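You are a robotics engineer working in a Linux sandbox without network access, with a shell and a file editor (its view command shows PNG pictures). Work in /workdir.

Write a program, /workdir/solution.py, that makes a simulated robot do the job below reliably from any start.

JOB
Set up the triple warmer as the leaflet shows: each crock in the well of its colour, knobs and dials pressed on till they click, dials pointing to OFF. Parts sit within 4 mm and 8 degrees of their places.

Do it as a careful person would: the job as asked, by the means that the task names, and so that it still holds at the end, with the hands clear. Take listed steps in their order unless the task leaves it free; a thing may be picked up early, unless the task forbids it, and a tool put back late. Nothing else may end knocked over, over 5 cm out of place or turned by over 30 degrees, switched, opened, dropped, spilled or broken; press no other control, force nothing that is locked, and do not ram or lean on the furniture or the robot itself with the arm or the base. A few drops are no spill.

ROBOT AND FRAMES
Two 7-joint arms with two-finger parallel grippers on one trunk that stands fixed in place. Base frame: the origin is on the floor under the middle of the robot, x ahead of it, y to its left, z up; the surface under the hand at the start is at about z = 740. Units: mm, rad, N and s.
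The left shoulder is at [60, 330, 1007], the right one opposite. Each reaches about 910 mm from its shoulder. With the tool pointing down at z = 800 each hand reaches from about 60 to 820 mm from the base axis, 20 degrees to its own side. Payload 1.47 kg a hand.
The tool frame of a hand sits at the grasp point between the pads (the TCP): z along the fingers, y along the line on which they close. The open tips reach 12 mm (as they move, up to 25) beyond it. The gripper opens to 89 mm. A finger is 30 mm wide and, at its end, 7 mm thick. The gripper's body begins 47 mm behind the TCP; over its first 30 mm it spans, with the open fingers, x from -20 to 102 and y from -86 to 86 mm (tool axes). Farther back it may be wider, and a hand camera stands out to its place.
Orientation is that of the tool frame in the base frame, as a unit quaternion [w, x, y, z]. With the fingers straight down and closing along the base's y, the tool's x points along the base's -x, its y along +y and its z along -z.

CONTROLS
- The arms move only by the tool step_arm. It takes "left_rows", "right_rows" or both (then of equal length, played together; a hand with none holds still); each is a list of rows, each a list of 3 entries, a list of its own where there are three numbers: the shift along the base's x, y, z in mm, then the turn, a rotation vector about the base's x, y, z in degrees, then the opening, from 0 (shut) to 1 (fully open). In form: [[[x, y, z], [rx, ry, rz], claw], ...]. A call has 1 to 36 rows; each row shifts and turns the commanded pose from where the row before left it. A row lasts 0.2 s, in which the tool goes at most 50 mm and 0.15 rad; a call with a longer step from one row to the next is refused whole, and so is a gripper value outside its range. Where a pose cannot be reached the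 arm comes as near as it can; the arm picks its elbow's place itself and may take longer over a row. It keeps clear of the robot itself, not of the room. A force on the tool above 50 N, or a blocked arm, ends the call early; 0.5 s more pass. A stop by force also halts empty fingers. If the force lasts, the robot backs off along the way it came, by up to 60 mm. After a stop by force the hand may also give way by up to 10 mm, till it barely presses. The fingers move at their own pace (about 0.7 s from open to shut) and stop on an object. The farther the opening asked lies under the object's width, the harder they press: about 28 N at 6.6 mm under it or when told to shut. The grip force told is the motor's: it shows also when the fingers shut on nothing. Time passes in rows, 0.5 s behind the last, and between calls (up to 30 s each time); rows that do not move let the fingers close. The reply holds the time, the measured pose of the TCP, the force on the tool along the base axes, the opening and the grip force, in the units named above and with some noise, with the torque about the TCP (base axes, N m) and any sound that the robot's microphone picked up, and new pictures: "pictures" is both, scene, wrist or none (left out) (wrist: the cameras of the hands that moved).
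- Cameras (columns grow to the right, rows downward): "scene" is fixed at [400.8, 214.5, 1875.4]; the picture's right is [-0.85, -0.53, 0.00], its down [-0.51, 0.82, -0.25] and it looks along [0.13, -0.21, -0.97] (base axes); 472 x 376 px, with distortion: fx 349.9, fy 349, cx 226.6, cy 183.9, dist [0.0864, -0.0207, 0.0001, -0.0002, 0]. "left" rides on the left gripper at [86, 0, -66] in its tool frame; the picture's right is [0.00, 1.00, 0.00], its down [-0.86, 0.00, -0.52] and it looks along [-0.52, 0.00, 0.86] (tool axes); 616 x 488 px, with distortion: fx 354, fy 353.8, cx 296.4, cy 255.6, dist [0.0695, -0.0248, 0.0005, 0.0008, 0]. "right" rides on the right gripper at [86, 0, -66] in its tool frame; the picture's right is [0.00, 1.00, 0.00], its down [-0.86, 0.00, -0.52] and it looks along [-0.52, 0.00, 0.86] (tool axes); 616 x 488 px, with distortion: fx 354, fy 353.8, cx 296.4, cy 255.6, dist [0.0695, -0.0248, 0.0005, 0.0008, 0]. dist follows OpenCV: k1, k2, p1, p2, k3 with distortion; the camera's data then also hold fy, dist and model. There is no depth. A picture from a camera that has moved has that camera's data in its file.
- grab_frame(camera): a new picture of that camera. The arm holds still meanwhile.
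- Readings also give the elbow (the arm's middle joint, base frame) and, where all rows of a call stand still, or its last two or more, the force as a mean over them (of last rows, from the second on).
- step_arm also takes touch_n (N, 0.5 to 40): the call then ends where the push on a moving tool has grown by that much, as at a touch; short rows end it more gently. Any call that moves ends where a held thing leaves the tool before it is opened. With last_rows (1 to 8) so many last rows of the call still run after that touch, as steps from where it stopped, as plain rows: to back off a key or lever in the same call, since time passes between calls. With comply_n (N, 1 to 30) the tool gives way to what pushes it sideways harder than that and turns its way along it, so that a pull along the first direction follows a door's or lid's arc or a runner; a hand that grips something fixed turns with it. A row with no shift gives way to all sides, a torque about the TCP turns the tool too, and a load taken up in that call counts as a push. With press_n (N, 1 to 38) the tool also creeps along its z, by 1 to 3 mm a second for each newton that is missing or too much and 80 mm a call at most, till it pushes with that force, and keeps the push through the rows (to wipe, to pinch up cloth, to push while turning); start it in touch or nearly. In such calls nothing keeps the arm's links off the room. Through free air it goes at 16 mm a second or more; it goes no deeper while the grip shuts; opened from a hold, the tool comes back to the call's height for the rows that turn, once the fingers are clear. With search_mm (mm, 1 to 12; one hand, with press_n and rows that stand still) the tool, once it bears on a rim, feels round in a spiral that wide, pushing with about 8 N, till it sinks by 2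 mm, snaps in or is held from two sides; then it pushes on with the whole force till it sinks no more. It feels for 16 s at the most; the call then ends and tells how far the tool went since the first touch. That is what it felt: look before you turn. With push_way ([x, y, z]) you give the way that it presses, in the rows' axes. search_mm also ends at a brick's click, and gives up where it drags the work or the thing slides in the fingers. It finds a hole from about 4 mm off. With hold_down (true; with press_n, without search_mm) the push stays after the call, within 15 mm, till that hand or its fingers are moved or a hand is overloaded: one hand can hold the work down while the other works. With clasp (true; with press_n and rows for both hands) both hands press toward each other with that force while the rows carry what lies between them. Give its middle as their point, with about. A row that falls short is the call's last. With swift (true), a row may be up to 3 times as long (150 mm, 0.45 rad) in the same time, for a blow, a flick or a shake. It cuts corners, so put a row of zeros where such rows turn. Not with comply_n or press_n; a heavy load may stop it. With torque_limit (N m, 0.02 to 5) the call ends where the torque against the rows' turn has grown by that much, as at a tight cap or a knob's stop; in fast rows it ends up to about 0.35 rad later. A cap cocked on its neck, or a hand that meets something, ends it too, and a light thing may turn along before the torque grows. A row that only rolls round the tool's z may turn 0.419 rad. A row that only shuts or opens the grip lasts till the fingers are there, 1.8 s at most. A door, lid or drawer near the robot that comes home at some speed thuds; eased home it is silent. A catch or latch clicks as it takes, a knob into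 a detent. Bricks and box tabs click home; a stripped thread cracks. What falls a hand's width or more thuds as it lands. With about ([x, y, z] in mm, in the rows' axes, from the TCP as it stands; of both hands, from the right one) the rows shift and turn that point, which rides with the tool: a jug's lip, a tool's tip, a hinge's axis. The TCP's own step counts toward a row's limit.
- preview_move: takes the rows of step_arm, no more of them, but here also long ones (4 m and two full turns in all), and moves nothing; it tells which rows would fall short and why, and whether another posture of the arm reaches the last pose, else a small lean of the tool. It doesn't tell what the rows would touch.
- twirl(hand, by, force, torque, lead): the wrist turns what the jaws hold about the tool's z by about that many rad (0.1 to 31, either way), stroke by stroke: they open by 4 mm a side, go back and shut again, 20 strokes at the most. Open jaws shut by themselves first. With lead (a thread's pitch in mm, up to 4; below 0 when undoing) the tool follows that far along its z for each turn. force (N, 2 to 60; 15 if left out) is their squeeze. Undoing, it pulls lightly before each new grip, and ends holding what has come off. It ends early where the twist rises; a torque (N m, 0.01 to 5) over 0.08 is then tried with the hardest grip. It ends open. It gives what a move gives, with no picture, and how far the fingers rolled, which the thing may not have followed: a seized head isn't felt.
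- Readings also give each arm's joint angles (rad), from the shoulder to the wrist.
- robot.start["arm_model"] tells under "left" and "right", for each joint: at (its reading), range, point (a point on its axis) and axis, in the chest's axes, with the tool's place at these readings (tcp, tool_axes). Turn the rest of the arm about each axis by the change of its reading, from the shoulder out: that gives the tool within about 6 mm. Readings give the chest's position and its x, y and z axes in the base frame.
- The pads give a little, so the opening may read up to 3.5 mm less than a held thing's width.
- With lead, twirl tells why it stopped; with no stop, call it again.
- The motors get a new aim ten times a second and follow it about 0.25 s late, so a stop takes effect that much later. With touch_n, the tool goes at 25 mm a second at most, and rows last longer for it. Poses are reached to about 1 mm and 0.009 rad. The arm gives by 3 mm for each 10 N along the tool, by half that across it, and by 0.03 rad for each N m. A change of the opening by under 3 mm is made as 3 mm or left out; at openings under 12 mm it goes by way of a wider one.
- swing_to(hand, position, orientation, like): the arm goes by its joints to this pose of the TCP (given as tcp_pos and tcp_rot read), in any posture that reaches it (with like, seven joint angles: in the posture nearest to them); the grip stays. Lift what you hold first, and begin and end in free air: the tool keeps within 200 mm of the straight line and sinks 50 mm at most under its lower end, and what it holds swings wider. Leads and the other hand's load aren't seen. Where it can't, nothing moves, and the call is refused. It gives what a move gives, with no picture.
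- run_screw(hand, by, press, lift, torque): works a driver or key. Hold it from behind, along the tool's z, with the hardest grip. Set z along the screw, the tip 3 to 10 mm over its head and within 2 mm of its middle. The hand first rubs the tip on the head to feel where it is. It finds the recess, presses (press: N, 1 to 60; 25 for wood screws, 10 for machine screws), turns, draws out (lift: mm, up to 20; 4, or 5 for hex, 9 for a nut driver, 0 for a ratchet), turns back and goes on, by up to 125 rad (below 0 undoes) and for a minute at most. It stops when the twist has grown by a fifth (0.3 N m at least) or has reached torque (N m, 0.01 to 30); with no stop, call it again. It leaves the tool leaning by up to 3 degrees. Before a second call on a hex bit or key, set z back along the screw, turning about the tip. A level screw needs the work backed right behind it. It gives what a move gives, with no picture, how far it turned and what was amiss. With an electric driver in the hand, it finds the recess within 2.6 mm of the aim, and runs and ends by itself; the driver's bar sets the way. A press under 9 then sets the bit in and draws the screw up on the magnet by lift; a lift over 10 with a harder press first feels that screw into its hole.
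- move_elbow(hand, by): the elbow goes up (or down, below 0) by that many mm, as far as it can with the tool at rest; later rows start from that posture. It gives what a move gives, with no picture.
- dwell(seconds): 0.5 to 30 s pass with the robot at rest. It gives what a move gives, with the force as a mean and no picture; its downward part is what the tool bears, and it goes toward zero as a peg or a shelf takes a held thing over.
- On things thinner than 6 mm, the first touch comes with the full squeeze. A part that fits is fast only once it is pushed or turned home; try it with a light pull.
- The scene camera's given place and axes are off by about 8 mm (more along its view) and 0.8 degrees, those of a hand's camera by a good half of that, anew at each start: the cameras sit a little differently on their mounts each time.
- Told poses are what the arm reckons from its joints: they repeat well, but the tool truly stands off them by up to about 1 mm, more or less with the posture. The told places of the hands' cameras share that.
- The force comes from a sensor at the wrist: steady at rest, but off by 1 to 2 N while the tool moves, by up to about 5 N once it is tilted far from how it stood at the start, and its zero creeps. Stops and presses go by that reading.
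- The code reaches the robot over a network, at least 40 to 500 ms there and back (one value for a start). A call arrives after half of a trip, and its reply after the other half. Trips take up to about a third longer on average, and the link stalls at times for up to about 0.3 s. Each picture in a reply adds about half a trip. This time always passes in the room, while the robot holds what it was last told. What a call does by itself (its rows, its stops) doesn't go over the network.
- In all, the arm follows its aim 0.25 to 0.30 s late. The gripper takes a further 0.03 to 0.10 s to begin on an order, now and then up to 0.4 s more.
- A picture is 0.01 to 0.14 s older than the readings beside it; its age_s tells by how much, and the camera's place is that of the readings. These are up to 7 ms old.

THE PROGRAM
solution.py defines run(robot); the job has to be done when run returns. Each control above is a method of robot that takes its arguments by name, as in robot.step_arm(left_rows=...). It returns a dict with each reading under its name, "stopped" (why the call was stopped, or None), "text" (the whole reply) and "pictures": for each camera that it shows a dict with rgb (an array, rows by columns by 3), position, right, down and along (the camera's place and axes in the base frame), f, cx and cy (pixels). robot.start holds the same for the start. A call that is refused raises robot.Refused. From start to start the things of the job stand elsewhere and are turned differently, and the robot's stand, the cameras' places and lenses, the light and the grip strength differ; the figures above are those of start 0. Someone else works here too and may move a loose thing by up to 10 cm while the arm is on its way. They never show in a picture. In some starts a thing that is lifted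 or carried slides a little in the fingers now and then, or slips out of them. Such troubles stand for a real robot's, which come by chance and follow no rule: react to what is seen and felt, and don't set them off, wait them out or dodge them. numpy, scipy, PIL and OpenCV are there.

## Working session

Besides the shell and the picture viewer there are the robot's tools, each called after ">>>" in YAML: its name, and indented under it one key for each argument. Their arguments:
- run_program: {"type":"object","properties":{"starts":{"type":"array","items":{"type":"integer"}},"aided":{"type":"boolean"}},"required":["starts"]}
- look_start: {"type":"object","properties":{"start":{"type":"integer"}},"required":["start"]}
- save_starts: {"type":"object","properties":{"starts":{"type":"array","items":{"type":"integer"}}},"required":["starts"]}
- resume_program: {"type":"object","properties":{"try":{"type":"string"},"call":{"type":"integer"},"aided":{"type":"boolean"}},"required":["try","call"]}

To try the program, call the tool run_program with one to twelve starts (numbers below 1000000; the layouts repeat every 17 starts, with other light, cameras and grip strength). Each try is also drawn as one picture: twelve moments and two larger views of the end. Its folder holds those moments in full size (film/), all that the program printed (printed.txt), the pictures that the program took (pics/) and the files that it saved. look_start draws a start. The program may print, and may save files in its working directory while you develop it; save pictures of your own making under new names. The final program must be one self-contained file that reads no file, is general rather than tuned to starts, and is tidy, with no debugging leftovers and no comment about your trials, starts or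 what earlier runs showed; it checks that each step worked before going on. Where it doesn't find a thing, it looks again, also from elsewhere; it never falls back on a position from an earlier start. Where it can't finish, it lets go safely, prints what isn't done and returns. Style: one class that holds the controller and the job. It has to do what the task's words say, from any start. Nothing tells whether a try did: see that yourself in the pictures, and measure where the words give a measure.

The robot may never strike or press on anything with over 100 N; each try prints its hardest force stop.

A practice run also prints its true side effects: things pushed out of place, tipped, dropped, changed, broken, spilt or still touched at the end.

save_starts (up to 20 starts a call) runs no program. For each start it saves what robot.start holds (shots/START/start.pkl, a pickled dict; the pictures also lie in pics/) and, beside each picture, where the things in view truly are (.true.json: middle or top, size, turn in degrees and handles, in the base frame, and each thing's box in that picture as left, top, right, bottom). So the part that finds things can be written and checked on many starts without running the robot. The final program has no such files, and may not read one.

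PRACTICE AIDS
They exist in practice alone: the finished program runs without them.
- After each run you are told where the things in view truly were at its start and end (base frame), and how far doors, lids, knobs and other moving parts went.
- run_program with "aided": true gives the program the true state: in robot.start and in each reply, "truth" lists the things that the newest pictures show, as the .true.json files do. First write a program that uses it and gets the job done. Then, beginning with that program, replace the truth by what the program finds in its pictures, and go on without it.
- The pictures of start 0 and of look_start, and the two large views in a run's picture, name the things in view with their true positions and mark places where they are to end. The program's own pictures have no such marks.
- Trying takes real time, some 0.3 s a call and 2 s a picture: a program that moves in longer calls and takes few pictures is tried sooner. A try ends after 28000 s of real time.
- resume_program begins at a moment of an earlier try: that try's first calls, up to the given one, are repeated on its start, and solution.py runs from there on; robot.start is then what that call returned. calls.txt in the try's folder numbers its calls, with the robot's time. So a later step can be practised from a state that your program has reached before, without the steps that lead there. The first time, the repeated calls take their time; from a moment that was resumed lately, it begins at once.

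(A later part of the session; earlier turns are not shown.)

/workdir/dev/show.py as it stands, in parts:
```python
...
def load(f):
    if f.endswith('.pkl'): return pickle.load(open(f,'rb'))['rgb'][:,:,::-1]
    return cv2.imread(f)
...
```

View /workdir/dev/a.jpg

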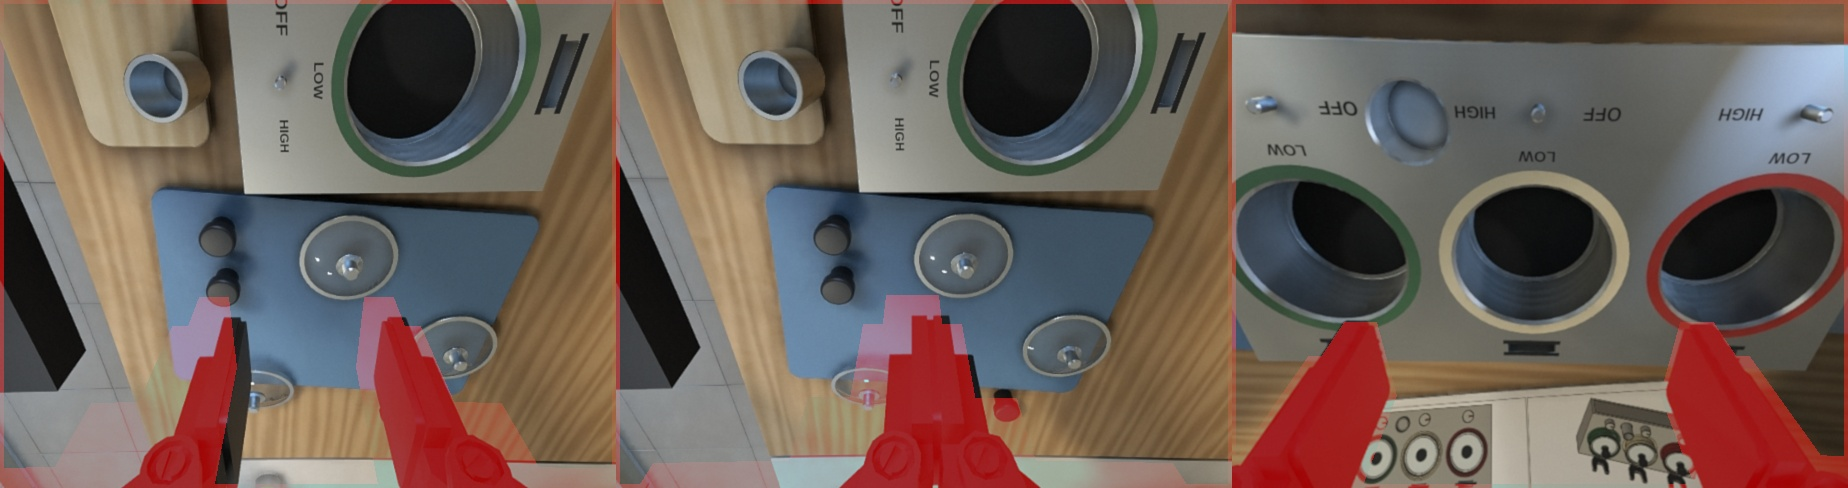

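```bash
cd /workdir && ls -la . src dev && wc -l src/* dev/*.py && cat src/a_geometry.py
```

```text
.:
total 60
drwxr-xr-x  8 agent agent  4096 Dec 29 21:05 .
drwxr-xr-x 22 root  root   4096 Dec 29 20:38 ..
drwxr-xr-x  2 agent agent  4096 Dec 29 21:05 dev
drwxr-xr-x  2 agent agent  4096 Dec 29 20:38 pics
drwxr-xr-x  8 agent agent  4096 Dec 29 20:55 runs
drwxr-xr-x 19 agent agent  4096 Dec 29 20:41 shots
-rw-r--r--  1 agent agent 25310 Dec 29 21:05 solution.py
drwxr-xr-x  2 agent agent  4096 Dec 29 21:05 src
drwxr-xr-x  3 agent agent  4096 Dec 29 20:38 start0

dev:
total 3808
drwxr-xr-x 2 agent agent   4096 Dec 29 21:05 .
drwxr-xr-x 8 agent agent   4096 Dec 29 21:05 ..
-rw-r--r-- 1 agent agent 208267 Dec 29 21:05 a.jpg
-rw-r--r-- 1 agent agent 475052 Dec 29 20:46 b.jpg
-rw-r--r-- 1 agent agent   4142 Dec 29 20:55 base.py
-rw-r--r-- 1 agent agent 212834 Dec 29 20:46 c.jpg
-rw-r--r-- 1 agent agent    176 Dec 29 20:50 cal_003_start1.npy
-rw-r--r-- 1 agent agent    176 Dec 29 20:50 cal_004_start3.npy
-rw-r--r-- 1 agent agent    709 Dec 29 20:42 e1.py
-rw-r--r-- 1 agent agent   1573 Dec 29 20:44 e2.py
-rw-r--r-- 1 agent agent   1536 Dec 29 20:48 e3.py
-rw-r--r-- 1 agent agent   3052 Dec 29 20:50 e4.py
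-rw-r--r-- 1 agent agent    912 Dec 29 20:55 e5.py
-rw-r--r-- 1 agent agent    355 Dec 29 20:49 g1.py
-rw-r--r-- 1 agent agent   1779 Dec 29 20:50 g2.py
-rw-r--r-- 1 agent agent   1283 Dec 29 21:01 g3.py
-rw-r--r-- 1 agent agent   2531 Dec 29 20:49 geo.py
-rw-r--r-- 1 agent agent   1057 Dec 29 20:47 kin.py
-rw-r--r-- 1 agent agent    783 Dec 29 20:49 ns.py
-rw-r--r-- 1 agent agent    910 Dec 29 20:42 sheet.py
-rw-r--r-- 1 agent agent 473258 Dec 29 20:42 sheet_left0.jpg
-rw-r--r-- 1 agent agent 445891 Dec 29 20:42 sheet_left1.jpg
-rw-r--r-- 1 agent agent 514976 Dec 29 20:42 sheet_right0.jpg
-rw-r--r-- 1 agent agent 460783 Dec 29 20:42 sheet_right1.jpg
-rw-r--r-- 1 agent agent 508917 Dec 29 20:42 sheet_scene0.jpg
-rw-r--r-- 1 agent agent 473107 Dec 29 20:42 sheet_scene1.jpg
-rw-r--r-- 1 agent agent    691 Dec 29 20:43 show.py
-rw-r--r-- 1 agent agent   3326 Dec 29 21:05 survey.py
-rw-r--r-- 1 agent agent    915 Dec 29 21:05 t1.py
-rw-r--r-- 1 agent agent  16938 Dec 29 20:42 truths.txt
-rw-r--r-- 1 agent agent    160 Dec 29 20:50 w_003_start1.npy
-rw-r--r-- 1 agent agent    160 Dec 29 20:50 w_004_start3.npy

src:
total 36
drwxr-xr-x 2 agent agent 4096 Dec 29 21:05 .
drwxr-xr-x 8 agent agent 4096 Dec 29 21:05 ..
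-rw-r--r-- 1 agent agent 9181 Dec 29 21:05 a_geometry.py
-rw-r--r-- 1 agent agent 9632 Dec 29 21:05 b_vision.py
-rw-r--r-- 1 agent agent 3171 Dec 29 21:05 c_models.py
  217 src/a_geometry.py
  190 src/b_vision.py
   61 src/c_models.py
   74 dev/base.py
   16 dev/e1.py
   28 dev/e2.py
   24 dev/e3.py
   59 dev/e4.py
   14 dev/e5.py
    6 dev/g1.py
   28 dev/g2.py
   22 dev/g3.py
   37 dev/geo.py
   18 dev/kin.py
   16 dev/ns.py
   21 dev/sheet.py
   12 dev/show.py
   53 dev/survey.py
   14 dev/t1.py
  910 total
"""Sets up the triple warmer in the leaflet's order: lid rests, dials, crocks, lids, knobs, spoon cup.

The hand cameras are calibrated on the warmer's deck.  Parts are found and measured by fitting
their outlines to pictures.  Grips are chosen so that the arm reaches both the part and its seat
without touching anything; where no such grip exists, the part is set down on the way.

Units are mm, N and degrees (joints: rad).  Poses are 4 x 4 matrices, often stacked.
"""
import itertools
from types import SimpleNamespace as Record

import cv2
import numpy as np
from scipy.ndimage import maximum_filter
from scipy.spatial.transform import Rotation

# ---------------------------------------------------------------------------------------------
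# Poses
# ---------------------------------------------------------------------------------------------

UP = np.array([0.0, 0.0, 1.0])


def unit(vectors):
    vectors = np.asarray(vectors, float)
    return vectors / np.maximum(np.linalg.norm(vectors, axis=-1, keepdims=True), 1e-9)


def shift(x=0.0, y=0.0, z=0.0):
    offsets = np.stack(np.broadcast_arrays(x, y, z), -1)
    poses = np.tile(np.eye(4), offsets.shape[:-1] + (1, 1))
    poses[..., :3, 3] = offsets
    return poses


def turn(axis, degrees):
    """Rotation about the axis 'x', 'y' or 'z'."""
    angle = np.radians(degrees)
    i, j = {"x": (1, 2), "y": (2, 0), "z": (0, 1)}[axis]
    poses = np.tile(np.eye(4), np.shape(angle) + (1, 1))
    poses[..., i, i] = poses[..., j, j] = np.cos(angle)
    poses[..., j, i], poses[..., i, j] = np.sin(angle), -np.sin(angle)
    return poses


def twist(step):
    """Pose from a shift followed by a rotation vector (six numbers)."""
    pose = shift(*step[:3])
    pose[:3, :3] = Rotation.from_rotvec(step[3:], degrees=True).as_matrix()
    return pose


def untwist(pose):
    return np.r_[pose[:3, 3], Rotation.from_matrix(pose[:3, :3]).as_rotvec(degrees=True)]


def inverse(poses):
    return np.linalg.inv(poses)


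def carry(poses, points):
    """The points as the poses place them."""
    return np.asarray(points, float) @ np.swapaxes(poses[..., :3, :3], -1, -2) + poses[..., None, :3, 3]


def spot(pose, x=0.0, y=0.0, z=0.0):
    return pose[..., :3, :3] @ np.array([x, y, z], float) + pose[..., :3, 3]


def angle_between(a, b):
    return np.degrees(np.arccos(np.clip(np.sum(unit(a) * unit(b), -1), -1, 1)))


def heading(vector):
    return np.degrees(np.arctan2(vector[..., 1], vector[..., 0]))


def wrapped(degrees, period=360):
    return (degrees + period / 2) % period - period / 2


# ---------------------------------------------------------------------------------------------
# Solids, for keeping clear of things
# ---------------------------------------------------------------------------------------------

def box(xs, ys, zs):
    limits = np.array([xs, ys, zs], float)
    return Record(round=False, middle=limits.mean(1), half=np.ptp(limits, axis=1) / 2)


def tube(inner, outer, low, high):
    radii = (inner, outer) if inner else (-outer, outer)
    limits = np.array([radii, (low, high)], float)
    return Record(round=True, middle=limits.mean(1), half=np.ptp(limits, axis=1) / 2)


def distances(solids, points):
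    """Signed distance from points to the nearest of some solids, all in one frame."""
    nearest = np.full(points.shape[:-1], np.inf, np.float32)
    x, y, z = np.moveaxis(points, -1, 0)
    for solid in solids:
        coordinates = (np.hypot(x, y), z) if solid.round else (x, y, z)
        excess = [np.abs(c - m) - h for c, m, h in zip(coordinates, solid.middle, solid.half)]
        outside = np.sqrt(sum(np.maximum(e, 0) ** 2 for e in excess))
        nearest = np.minimum(nearest, outside + np.minimum(np.maximum.reduce(excess), 0))
    return nearest


def clearance(centres, radii, obstacles, enough=30.0):
    """Least gap between each set of balls and the obstacles, which are pairs of pose and solids."""
    gaps = np.full(centres.shape[:-2], enough)
    if not centres.size:
        return gaps
    flat = centres.reshape(-1, *centres.shape[-2:])
    middles = flat.mean(0)
    spreads = np.linalg.norm(flat - middles, axis=-1).max(0) + radii + enough
    for pose, solids in obstacles:
        into = inverse(pose)
        near = distances(solids, carry(into, middles)) < spreads
        if near.any():
            gap = distances(solids, carry(into, centres[..., near, :])) - radii[near]
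            gaps = np.minimum(gaps, gap.min(-1))
    return gaps


# ---------------------------------------------------------------------------------------------
# The arms and grippers
# ---------------------------------------------------------------------------------------------

HANDS = ("left", "right")
SIDE = {"left": 1, "right": -1}
SHOULDER = {hand: np.array([60.0, 330.0 * side, 1007.0]) for hand, side in SIDE.items()}
UPPER_ARM, FOREARM = np.array([52.5, 0.0, 293.0]), np.array([-77.5, 0.0, 342.5])
WRIST_OFFSET, WRIST_TO_TCP = 76.0, 247.0
FULL_OPENING = 89.0
CAMERA_AT = np.array([86.0, 0.0, -66.0])
CAMERA_LEAN = 31.1
POINT_DOWN = turn("x", 180)


def joint_signs(hand):
    """The left arm's rolling joints count the other way round."""
    return np.where(np.arange(7) % 2, 1, -SIDE[hand])


def arm_frames(hand, joints):
    """Frames of the elbow, the wrist and the tool at these joint angles."""
    q = np.moveaxis(np.degrees(joints * joint_signs(hand)), -1, 0)
    elbow = shift(*SHOULDER[hand]) @ turn("z", q[0]) @ turn("y", q[1]) @ turn("z", q[2]) @ shift(*UPPER_ARM)
    wrist = elbow @ turn("y", q[3]) @ shift(*FOREARM) @ turn("z", q[4]) @ turn("y", q[5])
    return elbow, wrist, wrist @ shift(-WRIST_OFFSET, 0, WRIST_TO_TCP) @ turn("z", q[6] + 180)


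def posture(hand, tools):
    """Joint angles that reach tool poses with the elbow upright, and the strain of each.

    The strain grows toward full stretch, joint limits and the straight wrist; it is infinite
    where the pose is out of comfortable reach.
    """
    upper, fore = np.linalg.norm(UPPER_ARM), np.linalg.norm(FOREARM)
    upper_lean, fore_lean = np.arctan2(UPPER_ARM[0], UPPER_ARM[2]), np.arctan2(FOREARM[0], FOREARM[2])
    flange = tools @ turn("z", 180)
    root = spot(tools, z=-WRIST_TO_TCP) - SHOULDER[hand]
    inward = -np.einsum("...ij,...i->...j", flange[..., :2, :2], root[..., :2])
    q7 = np.arctan2(-inward[..., 1], inward[..., 0])
    for _ in range(10):
        offset = np.cos(q7)[..., None] * flange[..., :3, 0] - np.sin(q7)[..., None] * flange[..., :3, 1]
        wrist = root + WRIST_OFFSET * offset
        out, stretch = np.hypot(wrist[..., 0], wrist[..., 1]), np.linalg.norm(wrist, axis=-1)
        bend = np.arccos(np.clip((stretch ** 2 - upper ** 2 - fore ** 2) / (2 * upper * fore), -1, 1))
        q1 = np.arctan2(wrist[..., 1], wrist[..., 0])
        q2 = (np.arctan2(out, wrist[..., 2]) - upper_lean
              - np.arctan2(fore * np.sin(bend), upper + fore * np.cos(bend)))
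        q4 = bend + upper_lean - fore_lean
        rest = turn("y", -np.degrees(q2 + q4)) @ turn("z", -np.degrees(q1)) @ flange
        q5, q6 = np.arctan2(rest[..., 1, 2], rest[..., 0, 2]), np.arccos(np.clip(rest[..., 2, 2], -1, 1))
        last, q7 = q7, np.arctan2(rest[..., 2, 1], -rest[..., 2, 0])
    loads = np.array([(stretch - 560) / 80, (0.8 - q6) / 0.45, (q6 - 2.0) / 0.6, (np.abs(q7) - 1.6) / 1.2,
                      (np.abs(q5) - 0.9) / 0.8, (q4 - 2.5) / 0.4, (230 - out) / 110, (np.abs(q1) - 1.0) / 0.5])
    reached = (loads.max(0) < 1) & (np.abs(q7 - last) < 0.01)
    strain = np.where(reached, (np.maximum(loads, 0) ** 2).sum(0), np.inf)
    return np.stack([q1, q2, 0 * q1, q4, q5, q6, q7], -1) * joint_signs(hand), strain


def arm_balls(hand, joints):
    elbow, wrist, tool = arm_frames(hand, joints)
    fore = [spot(elbow) + part * (spot(wrist) - spot(elbow)) for part in (0.25, 0.5, 0.75)]
    centres = [spot(elbow, x=-UPPER_ARM[0]), spot(elbow), *fore, spot(wrist), spot(tool, z=-WRIST_TO_TCP)]
    return np.stack(centres, -2), np.array([62.0, 66, 66, 60, 55, 62, 46])


def tip_reach(opening):
    """How far the fingertips stand beyond the TCP; they move on an arc."""
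    return np.sqrt(55.0 ** 2 - (opening / 2 - 9) ** 2) - 30.2


def finger_balls(opening):
    """Rows of centre and radius, in the tool frame."""
    half, tip = opening / 2, tip_reach(opening)
    balls = [(x, half + y, tip, 0) for x in (-15, 0, 15) for y in (0, 7)]
    balls += [(x, half + 3.5, tip - z, 3.5) for x in (-11.5, 0, 11.5) for z in (3.5, 12, 22, 32)]
    balls += [(x, half + 7, tip - z, 6.5) for x in (-4, 4) for z in (16, 26, 36)]
    balls += [(0, half + y, tip - z, 10) for y, z in ((11, 47), (22, 55), (34, 62), (45, 69))]
    return np.array([(x, side * y, z, r) for x, y, z, r in balls for side in (1, -1)])


GRIPPER_BODY = np.array(
    [(x, y, -58, 13) for x in (-11, 11) for y in (-40, -20, 0, 20, 40)]
    + [(0, y, -92, 31) for y in (-24, 0, 24)] + [(0, y, -130, 39) for y in (-12, 12)]
    + [(0, 0, -170, 52), (0, 0, -205, 44), (-44, 0, -93, 25), (-44, 0, -108, 22),
       (93, 0, -80, 21), (70, 0, -98, 10), (50, 0, -112, 10)], float)


def gripper_balls(opening):
    return np.vstack([finger_balls(opening), GRIPPER_BODY])
```

```bash
cd /workdir && cat src/b_vision.py src/c_models.py dev/survey.py
```

```text
# ---------------------------------------------------------------------------------------------
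# Pictures
# ---------------------------------------------------------------------------------------------

def make_view(picture, hand, opening, mount):
    """A picture with its camera's pose, its edge maps and the mask of what the fingers leave free."""
    told = shift(*picture["position"])
    told[:3, :3] = Rotation.from_matrix(np.c_[picture["right"], picture["down"], picture["along"]]).as_matrix()
    view = Record(hand=hand, told=told, eye=told @ mount, centre=(picture["cx"], picture["cy"]),
                  focal=(picture["f"], picture.get("fy", picture["f"])), dist=picture.get("dist", np.zeros(5)))
    view.rgb = cv2.GaussianBlur(picture["rgb"].astype(np.float32), (0, 0), 0.8)
    level = np.log(view.rgb + 25)
    grey = level.mean(2, keepdims=True)
    view.tone = grey + 2.5 * (level - grey)
    dx, dy = (cv2.Sobel(view.tone, cv2.CV_32F, *order, scale=0.125) for order in ((1, 0), (0, 1)))
    xx, yy, xy = (dx * dx).sum(2), (dy * dy).sum(2), (dx * dy).sum(2)
    view.faint = 0.02 + 1.5 * float(np.sqrt(np.median(xx + yy)))
    view.edges = np.dstack([xx - yy, 2 * xy]) / (xx + yy + view.faint ** 2)[..., None]

    view.tool = told @ inverse(shift(*CAMERA_AT) @ turn("y", -CAMERA_LEAN) @ turn("z", 90))
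    mask_fingers(view, opening)
    return view


def mask_fingers(view, opening):
    view.free = np.zeros(view.rgb.shape[:2], np.float32)
    view.free[4:-4, 4:-4] = 1
    half, tip = opening / 2, tip_reach(opening)
    pieces = [(16, (-0.5, 8.5), (-1, 45)), (12, (0, 15), (8, 45)), (15, (2, 24), (36, 56)), (8, (8, 55), (46, 75))]
    for side, (width, across, back) in itertools.product((1, -1), pieces):
        corners = [(x, side * (half + y), tip - z) for x in (-width, width) for y in across for z in back]
        pixels = project(view, carry(view.tool, corners))
        cv2.fillConvexPoly(view.free, cv2.convexHull(np.int32(pixels)), 0)
    view.opening = opening


def project(view, points):
    local = (points - view.eye[:3, 3]) @ view.eye[:3, :3]
    depth = np.maximum(local[..., 2], 1.0)
    x, y = np.clip(local[..., 0] / depth, -1.6, 1.6), np.clip(local[..., 1] / depth, -1.6, 1.6)
    k1, k2, p1, p2 = view.dist[:4]
    square = x * x + y * y
    gain = 1 + square * (k1 + k2 * np.minimum(square, 1.5))
    u = x * gain + 2 * p1 * x * y + p2 * (square + 2 * x * x)
    v = y * gain + 2 * p2 * x * y + p1 * (square + 2 * y * y)
    return np.stack([u * view.focal[0] + view.centre[0], v * view.focal[1] + view.centre[1]], -1)


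def sample(image, pixels):
    grid = np.float32(pixels).reshape(-1, pixels.shape[-2], 2)
    if not grid.size:
        return np.zeros(pixels.shape[:-1] + image.shape[2:], np.float32)
    return cv2.remap(image, grid, None, cv2.INTER_LINEAR).reshape(pixels.shape[:-1] + image.shape[2:])


def in_picture(view, points, tangents):
    """Pixels of contour points, the contour's normals there, and which of them the picture shows."""
    pixels = project(view, points)
    along = unit(project(view, points + 0.2 * tangents) - pixels)
    return pixels, np.stack([along[..., 1], -along[..., 0]], -1), sample(view.free, pixels) > 0.99


def edge_support(view, points, tangents):
    """For each contour point, how clearly an edge of its direction lies there (up to 1), and if it shows."""
    pixels, normals, shown = in_picture(view, points, tangents)
    nx, ny = np.moveaxis(normals, -1, 0)
    edges = sample(view.edges, pixels)
    return (edges[..., 0] * (nx * nx - ny * ny) + edges[..., 1] * 2 * nx * ny) * shown, shown


def find_edges(view, points, tangents, reach):
    """The edge pixel across each contour point, within a reach in pixels, with normal and weight."""
    pixels, normals, shown = in_picture(view, points, tangents)
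    offsets = np.arange(-reach - 1, reach + 1.1, 0.5)
    tones = sample(view.tone, pixels[:, None] + offsets[:, None] * normals[:, None])
    slopes, offsets = np.linalg.norm(tones[:, 2:] - tones[:, :-2], axis=-1), offsets[1:-1]
    peaks = (slopes[:, 1:-1] >= slopes[:, :-2]) & (slopes[:, 1:-1] > slopes[:, 2:])
    appeal = peaks * np.sqrt(slopes[:, 1:-1]) * np.exp(-(offsets[1:-1] / reach) ** 2)
    best, rows = appeal.argmax(1) + 1, np.arange(len(points))
    before, peak, after = (slopes[rows, best + k] for k in (-1, 0, 1))
    exact = offsets[best] + np.clip(0.25 * (after - before) / (2 * peak - before - after + 1e-9), -0.25, 0.25)
    found = pixels + exact[:, None] * normals
    weights = shown * peaks.any(1) * peak ** 2 / (peak ** 2 + view.faint ** 2) * (sample(view.free, found) > 0.99)
    return found, normals, weights


def pixel_rates(view, points, normals, frame):
    """How far the points move across their contour in the picture for each twist of their frame."""
    nudged = project(view, points[:, None] + 0.1 * np.eye(3)) - project(view, points)[:, None]
    rates = np.einsum("nij,nj->ni", nudged, normals) / 0.1
    return np.c_[rates @ frame[:3, :3], np.radians(np.cross(points - frame[:3, 3], rates)) @ frame[:3, :3]]


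def fit(outline, frame, views, slack, reaches=(8, 6, 4, 3, 2, 2)):
    """Moves a frame until the outline that it carries lies on the pictures' edges.

    outline(eye) gives points and tangents as seen from an eye, all in the frame.
    slack is how far each of the frame's six twists is expected to be off.
    """
    stiffness, step = np.diag(1 / np.square(slack, dtype=float)), np.zeros(6)
    for reach in reaches:
        current = frame @ twist(step)
        rates, misses, weights = [], [], []
        for view in views:
            points, tangents = placed_outline(outline, current, view)
            found, normals, weight = find_edges(view, points, tangents, reach)
            rates.append(pixel_rates(view, points, normals, current))
            misses.append(np.sum((found - project(view, points)) * normals, 1))
            weights.append(weight)
        step += robust_step(np.vstack(rates), np.hstack(misses), np.hstack(weights), reach, stiffness, step)
    return frame @ twist(step)


def robust_step(rates, misses, weights, reach, stiffness, so_far):
    step = np.zeros(len(so_far))
    for scale in reach * np.array([1.0, 0.5, 0.3, 0.25]):
        trust = weights / (1 + ((misses - rates @ step) / scale) ** 2) ** 2
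        step = np.linalg.solve(rates.T * trust @ rates + stiffness, rates.T * trust @ misses - stiffness @ so_far)
    return step


def placed_outline(outline, frame, view):
    points, tangents = outline(spot(inverse(frame) @ view.eye))
    return carry(frame, points), tangents @ frame[:3, :3].T


def support(outline, frame, views):
    """Mean edge support of the outline in each view; NaN where too little of it shows."""
    scores = []
    for view in views:
        values, shown = edge_support(view, *placed_outline(outline, frame, view))
        scores.append(values.sum() / shown.sum() if shown.size and shown.mean() > 0.4 else np.nan)
    return np.array(scores)


def circle(radius, z=0.0, x=0.0, y=0.0):
    angles = np.linspace(0, 2 * np.pi, int(20 + 1.2 * radius), endpoint=False)
    ring = np.c_[np.cos(angles), np.sin(angles), 0 * angles]
    return ring * radius + (x, y, z), np.cross(UP, ring)


def line(start, end, spacing=3.0):
    start, end = np.array(start, float), np.array(end, float)
    count = max(2, int(np.linalg.norm(end - start) / spacing))
    points = start + (np.arange(count)[:, None] + 0.5) / count * (end - start)
    return points, np.tile(unit(end - start), (count, 1))


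def joined(curves):
    return np.vstack([curve[0] for curve in curves]), np.vstack([curve[1] for curve in curves])


def plan_grid(middle, half, cell):
    """Points of a level grid; rows run along x and columns along y."""
    xs, ys = (np.arange(m - h, m + h, cell) for m, h in zip(middle[:2], half))
    return np.stack([*np.meshgrid(xs, ys, indexing="ij"), np.full((len(xs), len(ys)), middle[2])], -1)


def plan_edges(view, grid):
    """The picture's edge map, laid out on a level grid, and where the picture covers the grid."""
    pixels = project(view, grid)
    edges, covered = sample(view.edges, pixels), sample(view.free, pixels)
    angle = np.arctan2(edges[..., 1], edges[..., 0]) / 2
    normal = np.dstack([np.cos(angle), np.sin(angle)])
    across_rows, across_columns = (np.sum(np.gradient(pixels, axis=axis) * normal, -1) for axis in (0, 1))
    angle = 2 * np.arctan2(across_columns, across_rows)
    strength = np.linalg.norm(edges, axis=-1) * covered
    return np.float32(np.dstack([np.cos(angle), np.sin(angle)]) * strength[..., None]), covered


def plan_support(edges, covered, curve, cell):
    """Mean edge support of a level curve put on every grid point, and the share of it that shows."""
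    points, tangents = curve
    half = int(np.abs(points[:, :2]).max() / cell) + 2
    rows, columns = np.int32(np.round(points[:, :2] / cell) + half).T
    angle = 2 * np.arctan2(tangents[:, 0], -tangents[:, 1])
    sums = []
    for image, values in ((edges[..., 0], np.cos(angle)), (edges[..., 1], np.sin(angle)), (covered, 1.0)):
        kernel = np.zeros((2 * half + 1,) * 2, np.float32)
        np.add.at(kernel, (rows, columns), values / len(points))
        sums.append(cv2.filter2D(np.ascontiguousarray(image), -1, kernel, borderType=cv2.BORDER_CONSTANT))
    return (sums[0] + sums[1]) / np.maximum(sums[2], 0.6), sums[2]


def colour_of(rgb):
    """'red', 'green' or 'cream', for the colours of the crocks and their wells."""
    red, green, blue = np.median(rgb.reshape(-1, 3), 0) + 1
    return "red" if red > 1.6 * green else "green" if green > 1.12 * red else "cream"


# ---------------------------------------------------------------------------------------------
# The warmer.  Its frame lies in the middle of the deck, x toward the slots, y toward OFF.
# ---------------------------------------------------------------------------------------------

TABLE_Z, DECK_HEIGHT = 740.0, 68.0
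STATIONS = {"red": 120.0, "cream": 0.0, "green": -120.0}
WELL_X, SLOT_X, SHAFT_X, POCKET = 13.0, 81.0, -69.0, (-62.5, -60.0)
RING = joined([circle(54.45), circle(44.9)])
DECK = joined(
    [circle(radius, 0, WELL_X, y) for y in STATIONS.values() for radius in (54.45, 44.9)]
    + [line((SLOT_X + x, y - 15, 0), (SLOT_X + x, y + 15, 0)) for y in STATIONS.values() for x in (-6.8, 6.8)]
    + [line((x, -183, 0), (x, 183, 0), 6) for x in (-95, 95)]
    + [line((-93, y, 0), (93, y, 0), 6) for y in (-185, 185)]
    + [circle(17.8, 0, *POCKET)])
WARMER_SOLIDS = [box((-95, 95), (-185, 185), (-DECK_HEIGHT, 0))]


def deck_outline(eye):
    return DECK


def locate_deck(views):
    """The warmer's rough frame from its three coloured rings, or None."""
    cell = 2.0
    grid = plan_grid((600, 0, TABLE_Z + DECK_HEIGHT), (350, 480), cell)
    rings = np.max([plan_support(*plan_edges(view, grid), RING, cell)[0] for view in views], 0)
    rings = maximum_filter(rings, 3)
    options = []
    for yaw in range(-40, 41, 2):
        step = np.int32(np.round(spot(turn("z", yaw), y=STATIONS["red"])[:2] / cell))
        row = (np.roll(rings, step, (0, 1)) + rings + np.roll(rings, -step, (0, 1))) / 3
        best = np.unravel_index(row.argmax(), row.shape)
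        options.append((row[best], shift(*grid[best]) @ turn("z", yaw) @ shift(-WELL_X)))
    score, frame = max(options, key=lambda option: option[0])
    for name in ("red", "green"):
        band = carry(frame, circle(50, 0, WELL_X, STATIONS[name])[0])
        pixels = [project(view, band) for view in views]
        seen = np.vstack([sample(view.rgb, at)[sample(view.free, at) > 0.99] for view, at in zip(views, pixels)])
        if not len(seen) or colour_of(seen) != name:
            return None
    return frame if score > 0.3 else None


def calibrate(frame, views):
    """Fits the deck and the camera's error on its mount together; returns the deck's frame and the mount."""
    stiffness = np.diag(1 / np.square([30, 30, 3, 0.05, 0.05, 5, 5, 5, 5, 0.5, 0.5, 0.5]))
    step = np.zeros(12)
    for reach in (16, 14, 12, 10, 8, 6, 4, 3, 2, 2, 2):
        current, mount = frame @ twist(step[:6]), twist(step[6:])
        rates, misses, weights = [], [], []
        for view in views:
            view.eye = view.told @ mount
            points, tangents = placed_outline(deck_outline, current, view)
            found, normals, weight = find_edges(view, points, tangents, reach)
            rates.append(np.c_[pixel_rates(view, points, normals, current), -pixel_rates(view, points, normals, view.eye)])
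            misses.append(np.sum((found - project(view, points)) * normals, 1))
            weights.append(0.2 * weight)
        step += robust_step(np.vstack(rates), np.hstack(misses), np.hstack(weights), reach, stiffness, step)
    return frame @ twist(step[:6]), twist(step[6:])


import pickle
class S:
    def __init__(s,robot):
        s.robot=robot; s.state=dict(robot.start); s.log=[]; s.truth={}
        s.obstacles=[(np.eye(4),[box((-500,2000),(-2000,2000),(0,880)),box((-500,2000),(470,2000),(0,2000))])]
    def take(s,r):
        s.state.update(r)
        for t in r.get('truth') or []: s.truth[(t['name'],tuple(t['centre']))]=t
        if r['stopped']: print('STOP',r['stopped'])
        return r
    def swing(s,h,T):
        q,c=posture(h,T); x,y,z,w=Rotation.from_matrix(T[:3,:3]).as_quat()
        try: s.take(s.robot.swing_to(hand=h,position=T[:3,3].tolist(),orientation=[w,x,y,z],like=q.tolist()))
        except s.robot.Refused as e: print('REFUSED',e,h,T[:3,3],q,c); return
        print(h,T[:3,3].round(),np.round(c,2),np.abs(q-s.state[h+'_joint angles']).max().round(2),s.state['time_s'])
    def snap(s,h,tag):
        a=s.state[h+'_tcp_pos']; s.take(s.robot.dwell(seconds=.5)); r=s.take(s.robot.grab_frame(camera=h)); p=r['pictures'][h]
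        s.log.append(dict(tag=tag,hand=h,pic=p,opening=s.state[h+'_opening'],q=s.state[h+'_joint angles']))
        return make_view(p,h,s.state[h+'_opening'],np.eye(4))
    def viewpoints(s,h,target,dist):
        yaw,tilt,aim=np.array(list(itertools.product(range(-165,166,15),range(-15,61,15),(31,16)))).T
        R=turn('z',yaw)@turn('y',-tilt)@POINT_DOWN
        T=shift(*target)@R@shift(*CAMERA_AT*0)@shift(dist*np.sin(np.radians(aim)),0,-dist*np.cos(np.radians(aim)))@shift(*-CAMERA_AT)
        q,c=posture(h,T); g=gripper_balls(0); a,r=arm_balls(h,q)
        ok=np.isfinite(c)&(clearance(carry(T,g[:,:3]),g[:,3],s.obstacles)>5)&(clearance(a,r,s.obstacles)>5)
        return T[ok],q[ok],(c+(aim!=31)*.3)[ok],unit(spot(T,*CAMERA_AT)-target)[ok]
def run(robot):
    s=S(robot); s.take(robot.start)
    s.take(robot.step_arm(left_rows=[[[0,0,0],[0,0,0],0]],right_rows=[[[0,0,0],[0,0,0],0]]))
    park={h:shift(400,SIDE[h]*330,1080)@turn('y',-15)@POINT_DOWN for h in HANDS}
    for h in HANDS: s.swing(h,park[h])
    vs=[]
    for h in HANDS:
        s.swing(h,shift(520,SIDE[h]*150,1090)@turn('y',-38)@POINT_DOWN); vs.append(s.snap(h,'look'))
    W=locate_deck(vs); print('deck',None if W is None else untwist(W).round(1))
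    if W is not None:
      for h in HANDS: s.swing(h,park[h])
      s.obstacles=[(W,[box((-900,2000),(-2000,2000),(-800,70)),box((-900,2000),(540,2000),(-800,2000)),box((170,900),(-300,300),(0,260))])]
      for h in HANDS:
        sg=SIDE[h]
        T,q,c,d=s.viewpoints(h,spot(W,0,sg*60),230); pick=[]
        for k in range(5):
            if pick: gain=np.min([np.linalg.norm(T[:,:3,:3]-T[i,:3,:3],axis=(1,2)) for i in pick],0)
            else: gain=0
            pick.append(int(np.argmax(gain-.5*c-np.maximum(0,angle_between(d,UP)-40)/20)))
        vs=[]
        for i in sorted(pick,key=lambda i:q[i,6]): s.swing(h,T[i]); vs.append(s.snap(h,'cal'))
        W2,M=calibrate(W,vs); print('cal',h,untwist(W2).round(2),untwist(M).round(2),support(deck_outline,W2,vs).round(2))
        for x,y in [(-150,130),(-130,390),(110,390),(130,170)]:
            T,q,c,d=s.viewpoints(h,spot(W,x,sg*y,-60),350)
            i=np.argmin(c+angle_between(d,UP)/10+.3*np.abs(q[:,6])); s.swing(h,T[i]); s.snap(h,'over')
        s.swing(h,park[h])
    pickle.dump(dict(log=s.log,truth=list(s.truth.values())),open('survey.pkl','wb'))
```

>>> run_program:
  starts: [0]
  aided: true

```text
start 0: the program ran to its end; ended at 88 s after 67 calls; force stops 0; side effects: none; picture: runs/008_start0/film.png
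truly, at the start (base frame, mm): triple warmer middle [650.0, -117.0, 780.0], turned -92.0 degrees; small red crock middle [612.0, 184.0, 787.0], turned -93.0 degrees; small lid middle [465.0, -503.0, 764.0], turned 25.0 degrees; lid rest middle [485.0, 17.0, 792.0], turned -90.0 degrees; small cream crock middle [813.0, 241.0, 783.0], turned -118.0 degrees; small lid middle [605.0, -392.0, 764.0], turned -90.0 degrees; lid rest middle [485.0, -68.0, 792.0], turned -90.0 degrees; small green crock middle [496.0, 341.0, 787.0], turned -28.0 degrees; small lid middle [762.0, -460.0, 764.0], turned 74.0 degrees; lid rest middle [485.0, -153.0, 792.0], turned -90.0 degrees; spoon cup middle [426.0, -296.0, 771.0], turned -13.0 degrees; lid knob middle [647.0, -601.0, 753.0], turned -158.0 degrees; grey dial middle [415.0, 94.0, 749.0], turned -77.0 degrees; lid knob middle [591.0, -603.0, 753.0], turned 102.0 degrees; grey dial middle [594.0, 347.0, 759.0], turned -176.0 degrees; lid knob middle [685.0, -338.0, 763.0], turned 10.0 degrees
truly, at the end (base frame, mm): triple warmer middle [650.0, -117.0, 780.0], turned -92.0 degrees; small red crock middle [612.0, 184.0, 787.0], turned -93.0 degrees; small lid middle [465.0, -503.0, 764.0], turned 25.0 degrees; lid rest middle [485.0, 17.0, 792.0], turned -90.0 degrees; small cream crock middle [813.0, 241.0, 783.0], turned -118.0 degrees; small lid middle [605.0, -392.0, 764.0], turned -90.0 degrees; lid rest middle [485.0, -68.0, 792.0], turned -90.0 degrees; small green crock middle [496.0, 341.0, 787.0], turned -28.0 degrees; small lid middle [762.0, -460.0, 764.0], turned 74.0 degrees; lid rest middle [485.0, -153.0, 792.0], turned -90.0 degrees; spoon cup middle [426.0, -296.0, 771.0], turned -13.0 degrees;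 lid knob middle [647.0, -601.0, 753.0], turned -158.0 degrees; grey dial middle [415.0, 94.0, 749.0], turned -77.0 degrees; lid knob middle [591.0, -603.0, 753.0], turned 102.0 degrees; grey dial middle [594.0, 347.0, 759.0], turned -176.0 degrees; lid knob middle [685.0, -338.0, 763.0], turned 10.0 degrees
left [ 400.  330. 1080.] 0.06 0.0 4.9
right [ 400. -330. 1080.] 0.06 0.01 8.9
left [ 520.  150. 1090.] 0.12 0.01 10.5
right [ 520. -150. 1090.] 0.12 0.01 13.6
deck [ 655.  -113.5  808.     0.     0.    -2. ]
left [ 400.  330. 1080.] 0.06 0.0 16.6
right [ 400. -330. 1080.] 0.06 0.0 18.3
left [594. -70. 926.] 0.18 0.04 21.4
left [647. -17. 938.] 0.0 0.02 24.4
left [655. -53. 943.] 0.18 0.0 28.3
left [597. -88. 924.] 0.07 0.01 31.9
left [640.   9. 926.] 0.22 0.01 35.3
cal left [ 6.5111e+02 -1.1744e+02  8.0855e+02 -1.0000e-02 -0.0000e+00 -1.4600e+00] [-0.99  4.45 -0.07  0.22  0.01  0.44] [0.74 0.78 0.81 0.81 0.84]
left [ 458.   52. 1012.] 0.0 0.1 39.8
left [ 479.  281. 1012.] 0.0 0.01 42.5
left [748. 290. 998.] 0.03 0.04 45.6
left [757.  61. 998.] 0.13 0.01 48.8
left [ 400.  330. 1080.] 0.06 0.0 52.3
right [ 635. -241.  924.] 0.1 0.01 55.3
right [ 637. -145.  939.] 0.02 0.01 58.5
right [ 651. -175.  943.] 0.0 0.03 62.1
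right [ 652. -171.  943.] 0.0 0.01 66.3
right [ 640. -186.  964.] 0.5 0.02 69.4
cal right [ 6.5022e+02 -1.1806e+02  8.0759e+02 -1.0000e-02  0.0000e+00 -1.3800e+00] [ 1.3   3.97  4.18 -0.15  0.39 -0.37] [0.85 0.86 0.87 0.88 0.89]
right [ 443. -254. 1012.] 0.0 0.01 74.5
right [ 454. -483. 1012.] 0.0 0.02 77.9
right [ 717. -516.  998.] 0.01 0.02 81.7
right [ 748. -306.  998.] 0.02 0.02 84.3
right [ 400. -330. 1080.] 0.06 0.01 87.6
```

```bash
cd /workdir && cat dev/show.py && head -40 dev/truths.txt
```

```text
import sys,pickle,cv2,numpy as np
def load(f):
    if f.endswith('.pkl'): return pickle.load(open(f,'rb'))['rgb'][:,:,::-1]
    return cv2.imread(f)
out=sys.argv[1]; cols=int(sys.argv[2]); sc=float(sys.argv[3]); ims=[]
for f in sys.argv[4:]:
    im=cv2.resize(load(f)[::-1,::-1].copy(),None,fx=sc,fy=sc,interpolation=cv2.INTER_CUBIC)
    cv2.putText(im,f.split('/')[-1][:-4],(5,20),0,0.6,(0,255,255),2); ims.append(im)
h=max(i.shape[0] for i in ims); w=max(i.shape[1] for i in ims)
ims=[cv2.copyMakeBorder(i,0,h-i.shape[0],0,w-i.shape[1],0) for i in ims]
while len(ims)%cols: ims.append(ims[0]*0)
cv2.imwrite(out,np.vstack([np.hstack(ims[i:i+cols]) for i in range(0,len(ims),cols)]),[1,92])
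-- 0
   grey dial [415, 94, 749] [31, 31, 18] -77 0 [740, 758] 
   grey dial [594, 347, 759] [31, 31, 18] -176 0 [750, 768] 
   lid knob [591, -603, 753] [30, 30, 27] 102 0 [740, 767] 
   lid knob [647, -601, 753] [30, 30, 27] -158 0 [740, 767] 
   lid knob [685, -338, 763] [30, 30, 27] 10 0 [750, 777] 
   lid rest [485, -153, 792] [54, 6, 85] -90 0 [750, 835] 
   lid rest [485, -68, 792] [54, 6, 85] -90 0 [750, 835] 
   lid rest [485, 17, 792] [54, 6, 85] -90 0 [750, 835] 
   small cream crock [813, 241, 783] [102, 102, 75] -118 8 [736, 830] 
   small green crock [496, 341, 787] [102, 102, 75] -28 0 [750, 825] 
   small lid [465, -503, 764] [89, 89, 28] 25 0 [750, 778] 
   small lid [605, -392, 764] [89, 89, 28] -90 0 [750, 778] 
   small lid [762, -460, 764] [89, 89, 28] 74 0 [750, 778] 
   small red crock [612, 184, 787] [102, 102, 75] -93 0 [750, 825] 
   spoon cup [426, -296, 771] [34, 34, 62] -13 0 [740, 802] 
   triple warmer [650, -117, 780] [370, 190, 80] -92 0 [740, 820] 
-- 1
   grey dial [310, 240, 759] [31, 31, 18] -62 0 [750, 768] 
   grey dial [381, 472, 749] [31, 31, 18] 144 0 [740, 758] 
   lid knob [378, -298, 763] [30, 30, 27] 71 0 [750, 777] 
   lid knob [380, -246, 763] [30, 30, 27] -40 0 [750, 777] 
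   lid knob [555, -482, 753] [30, 30, 27] 146 0 [740, 767] 
   lid rest [335, -53, 792] [54, 6, 85] -90 0 [750, 835] 
   lid rest [335, 32, 792] [54, 6, 85] -90 0 [750, 835] 
   lid rest [335, 117, 792] [54, 6, 85] -90 0 [750, 835] 
   small cream crock [601, 409, 787] [102, 102, 75] -170 0 [750, 825] 
   small green crock [317, 351, 787] [102, 102, 75] 26 0 [750, 825] 
   small lid [395, -455, 763] [89, 89, 28] -44 12 [736, 789] 
   small lid [491, -277, 764] [89, 89, 28] -85 0 [750, 778] 
   small lid [606, -387, 764] [89, 89, 28] -113 0 [750, 778] 
   small red crock [454, 270, 787] [102, 102, 75] -91 0 [750, 825] 
   spoon cup [368, -132, 781] [34, 34, 62] 38 0 [750, 812] 
   triple warmer [505, -8, 780] [370, 190, 80] -90 0 [740, 820] 
-- 2
   grey dial [500, 341, 759] [31, 31, 18] -104 0 [750, 768] 
   grey dial [678, 433, 756] [31, 31, 18] 51 32 [737, 775] 
   lid knob [391, -301, 763] [30, 30, 27] 91 0 [750, 777] 
   lid knob [701, -353, 763] [30, 30, 27] 176 0 [750, 777] 
   lid knob [752, -436, 753] [30, 30, 27] -101 0 [740, 767] 
```

```bash
cd /workdir && cat > dev/sv.py <<'E'
import sys,pickle,cv2,numpy as np
d=pickle.load(open(sys.argv[1],'rb')); tags=sys.argv[2].split(','); cols=int(sys.argv[3]); sc=float(sys.argv[4]); ims=[]
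for i,l in enumerate(d['log']):
    if l['tag'] in tags or str(i) in tags:
        im=cv2.resize(l['pic']['rgb'][::-1,::-1,::-1].copy(),None,fx=sc,fy=sc,interpolation=cv2.INTER_AREA if sc<1 else cv2.INTER_CUBIC)
        cv2.putText(im,'%d %s %s'%(i,l['tag'],l['hand']),(5,20),0,0.6,(0,255,255),2); ims.append(im)
h=max(i.shape[0] for i in ims); w=max(i.shape[1] for i in ims)
ims=[cv2.copyMakeBorder(i,0,h-i.shape[0],0,w-i.shape[1],0) for i in ims]
while len(ims)%cols: ims.append(ims[0]*0)
cv2.imwrite('dev/a.jpg',np.vstack([np.hstack(ims[i:i+cols]) for i in range(0,len(ims),cols)]),[1,92])
E
python dev/sv.py runs/008_start0/survey.pkl look,over 4 0.8
```

```text
(no output)
```

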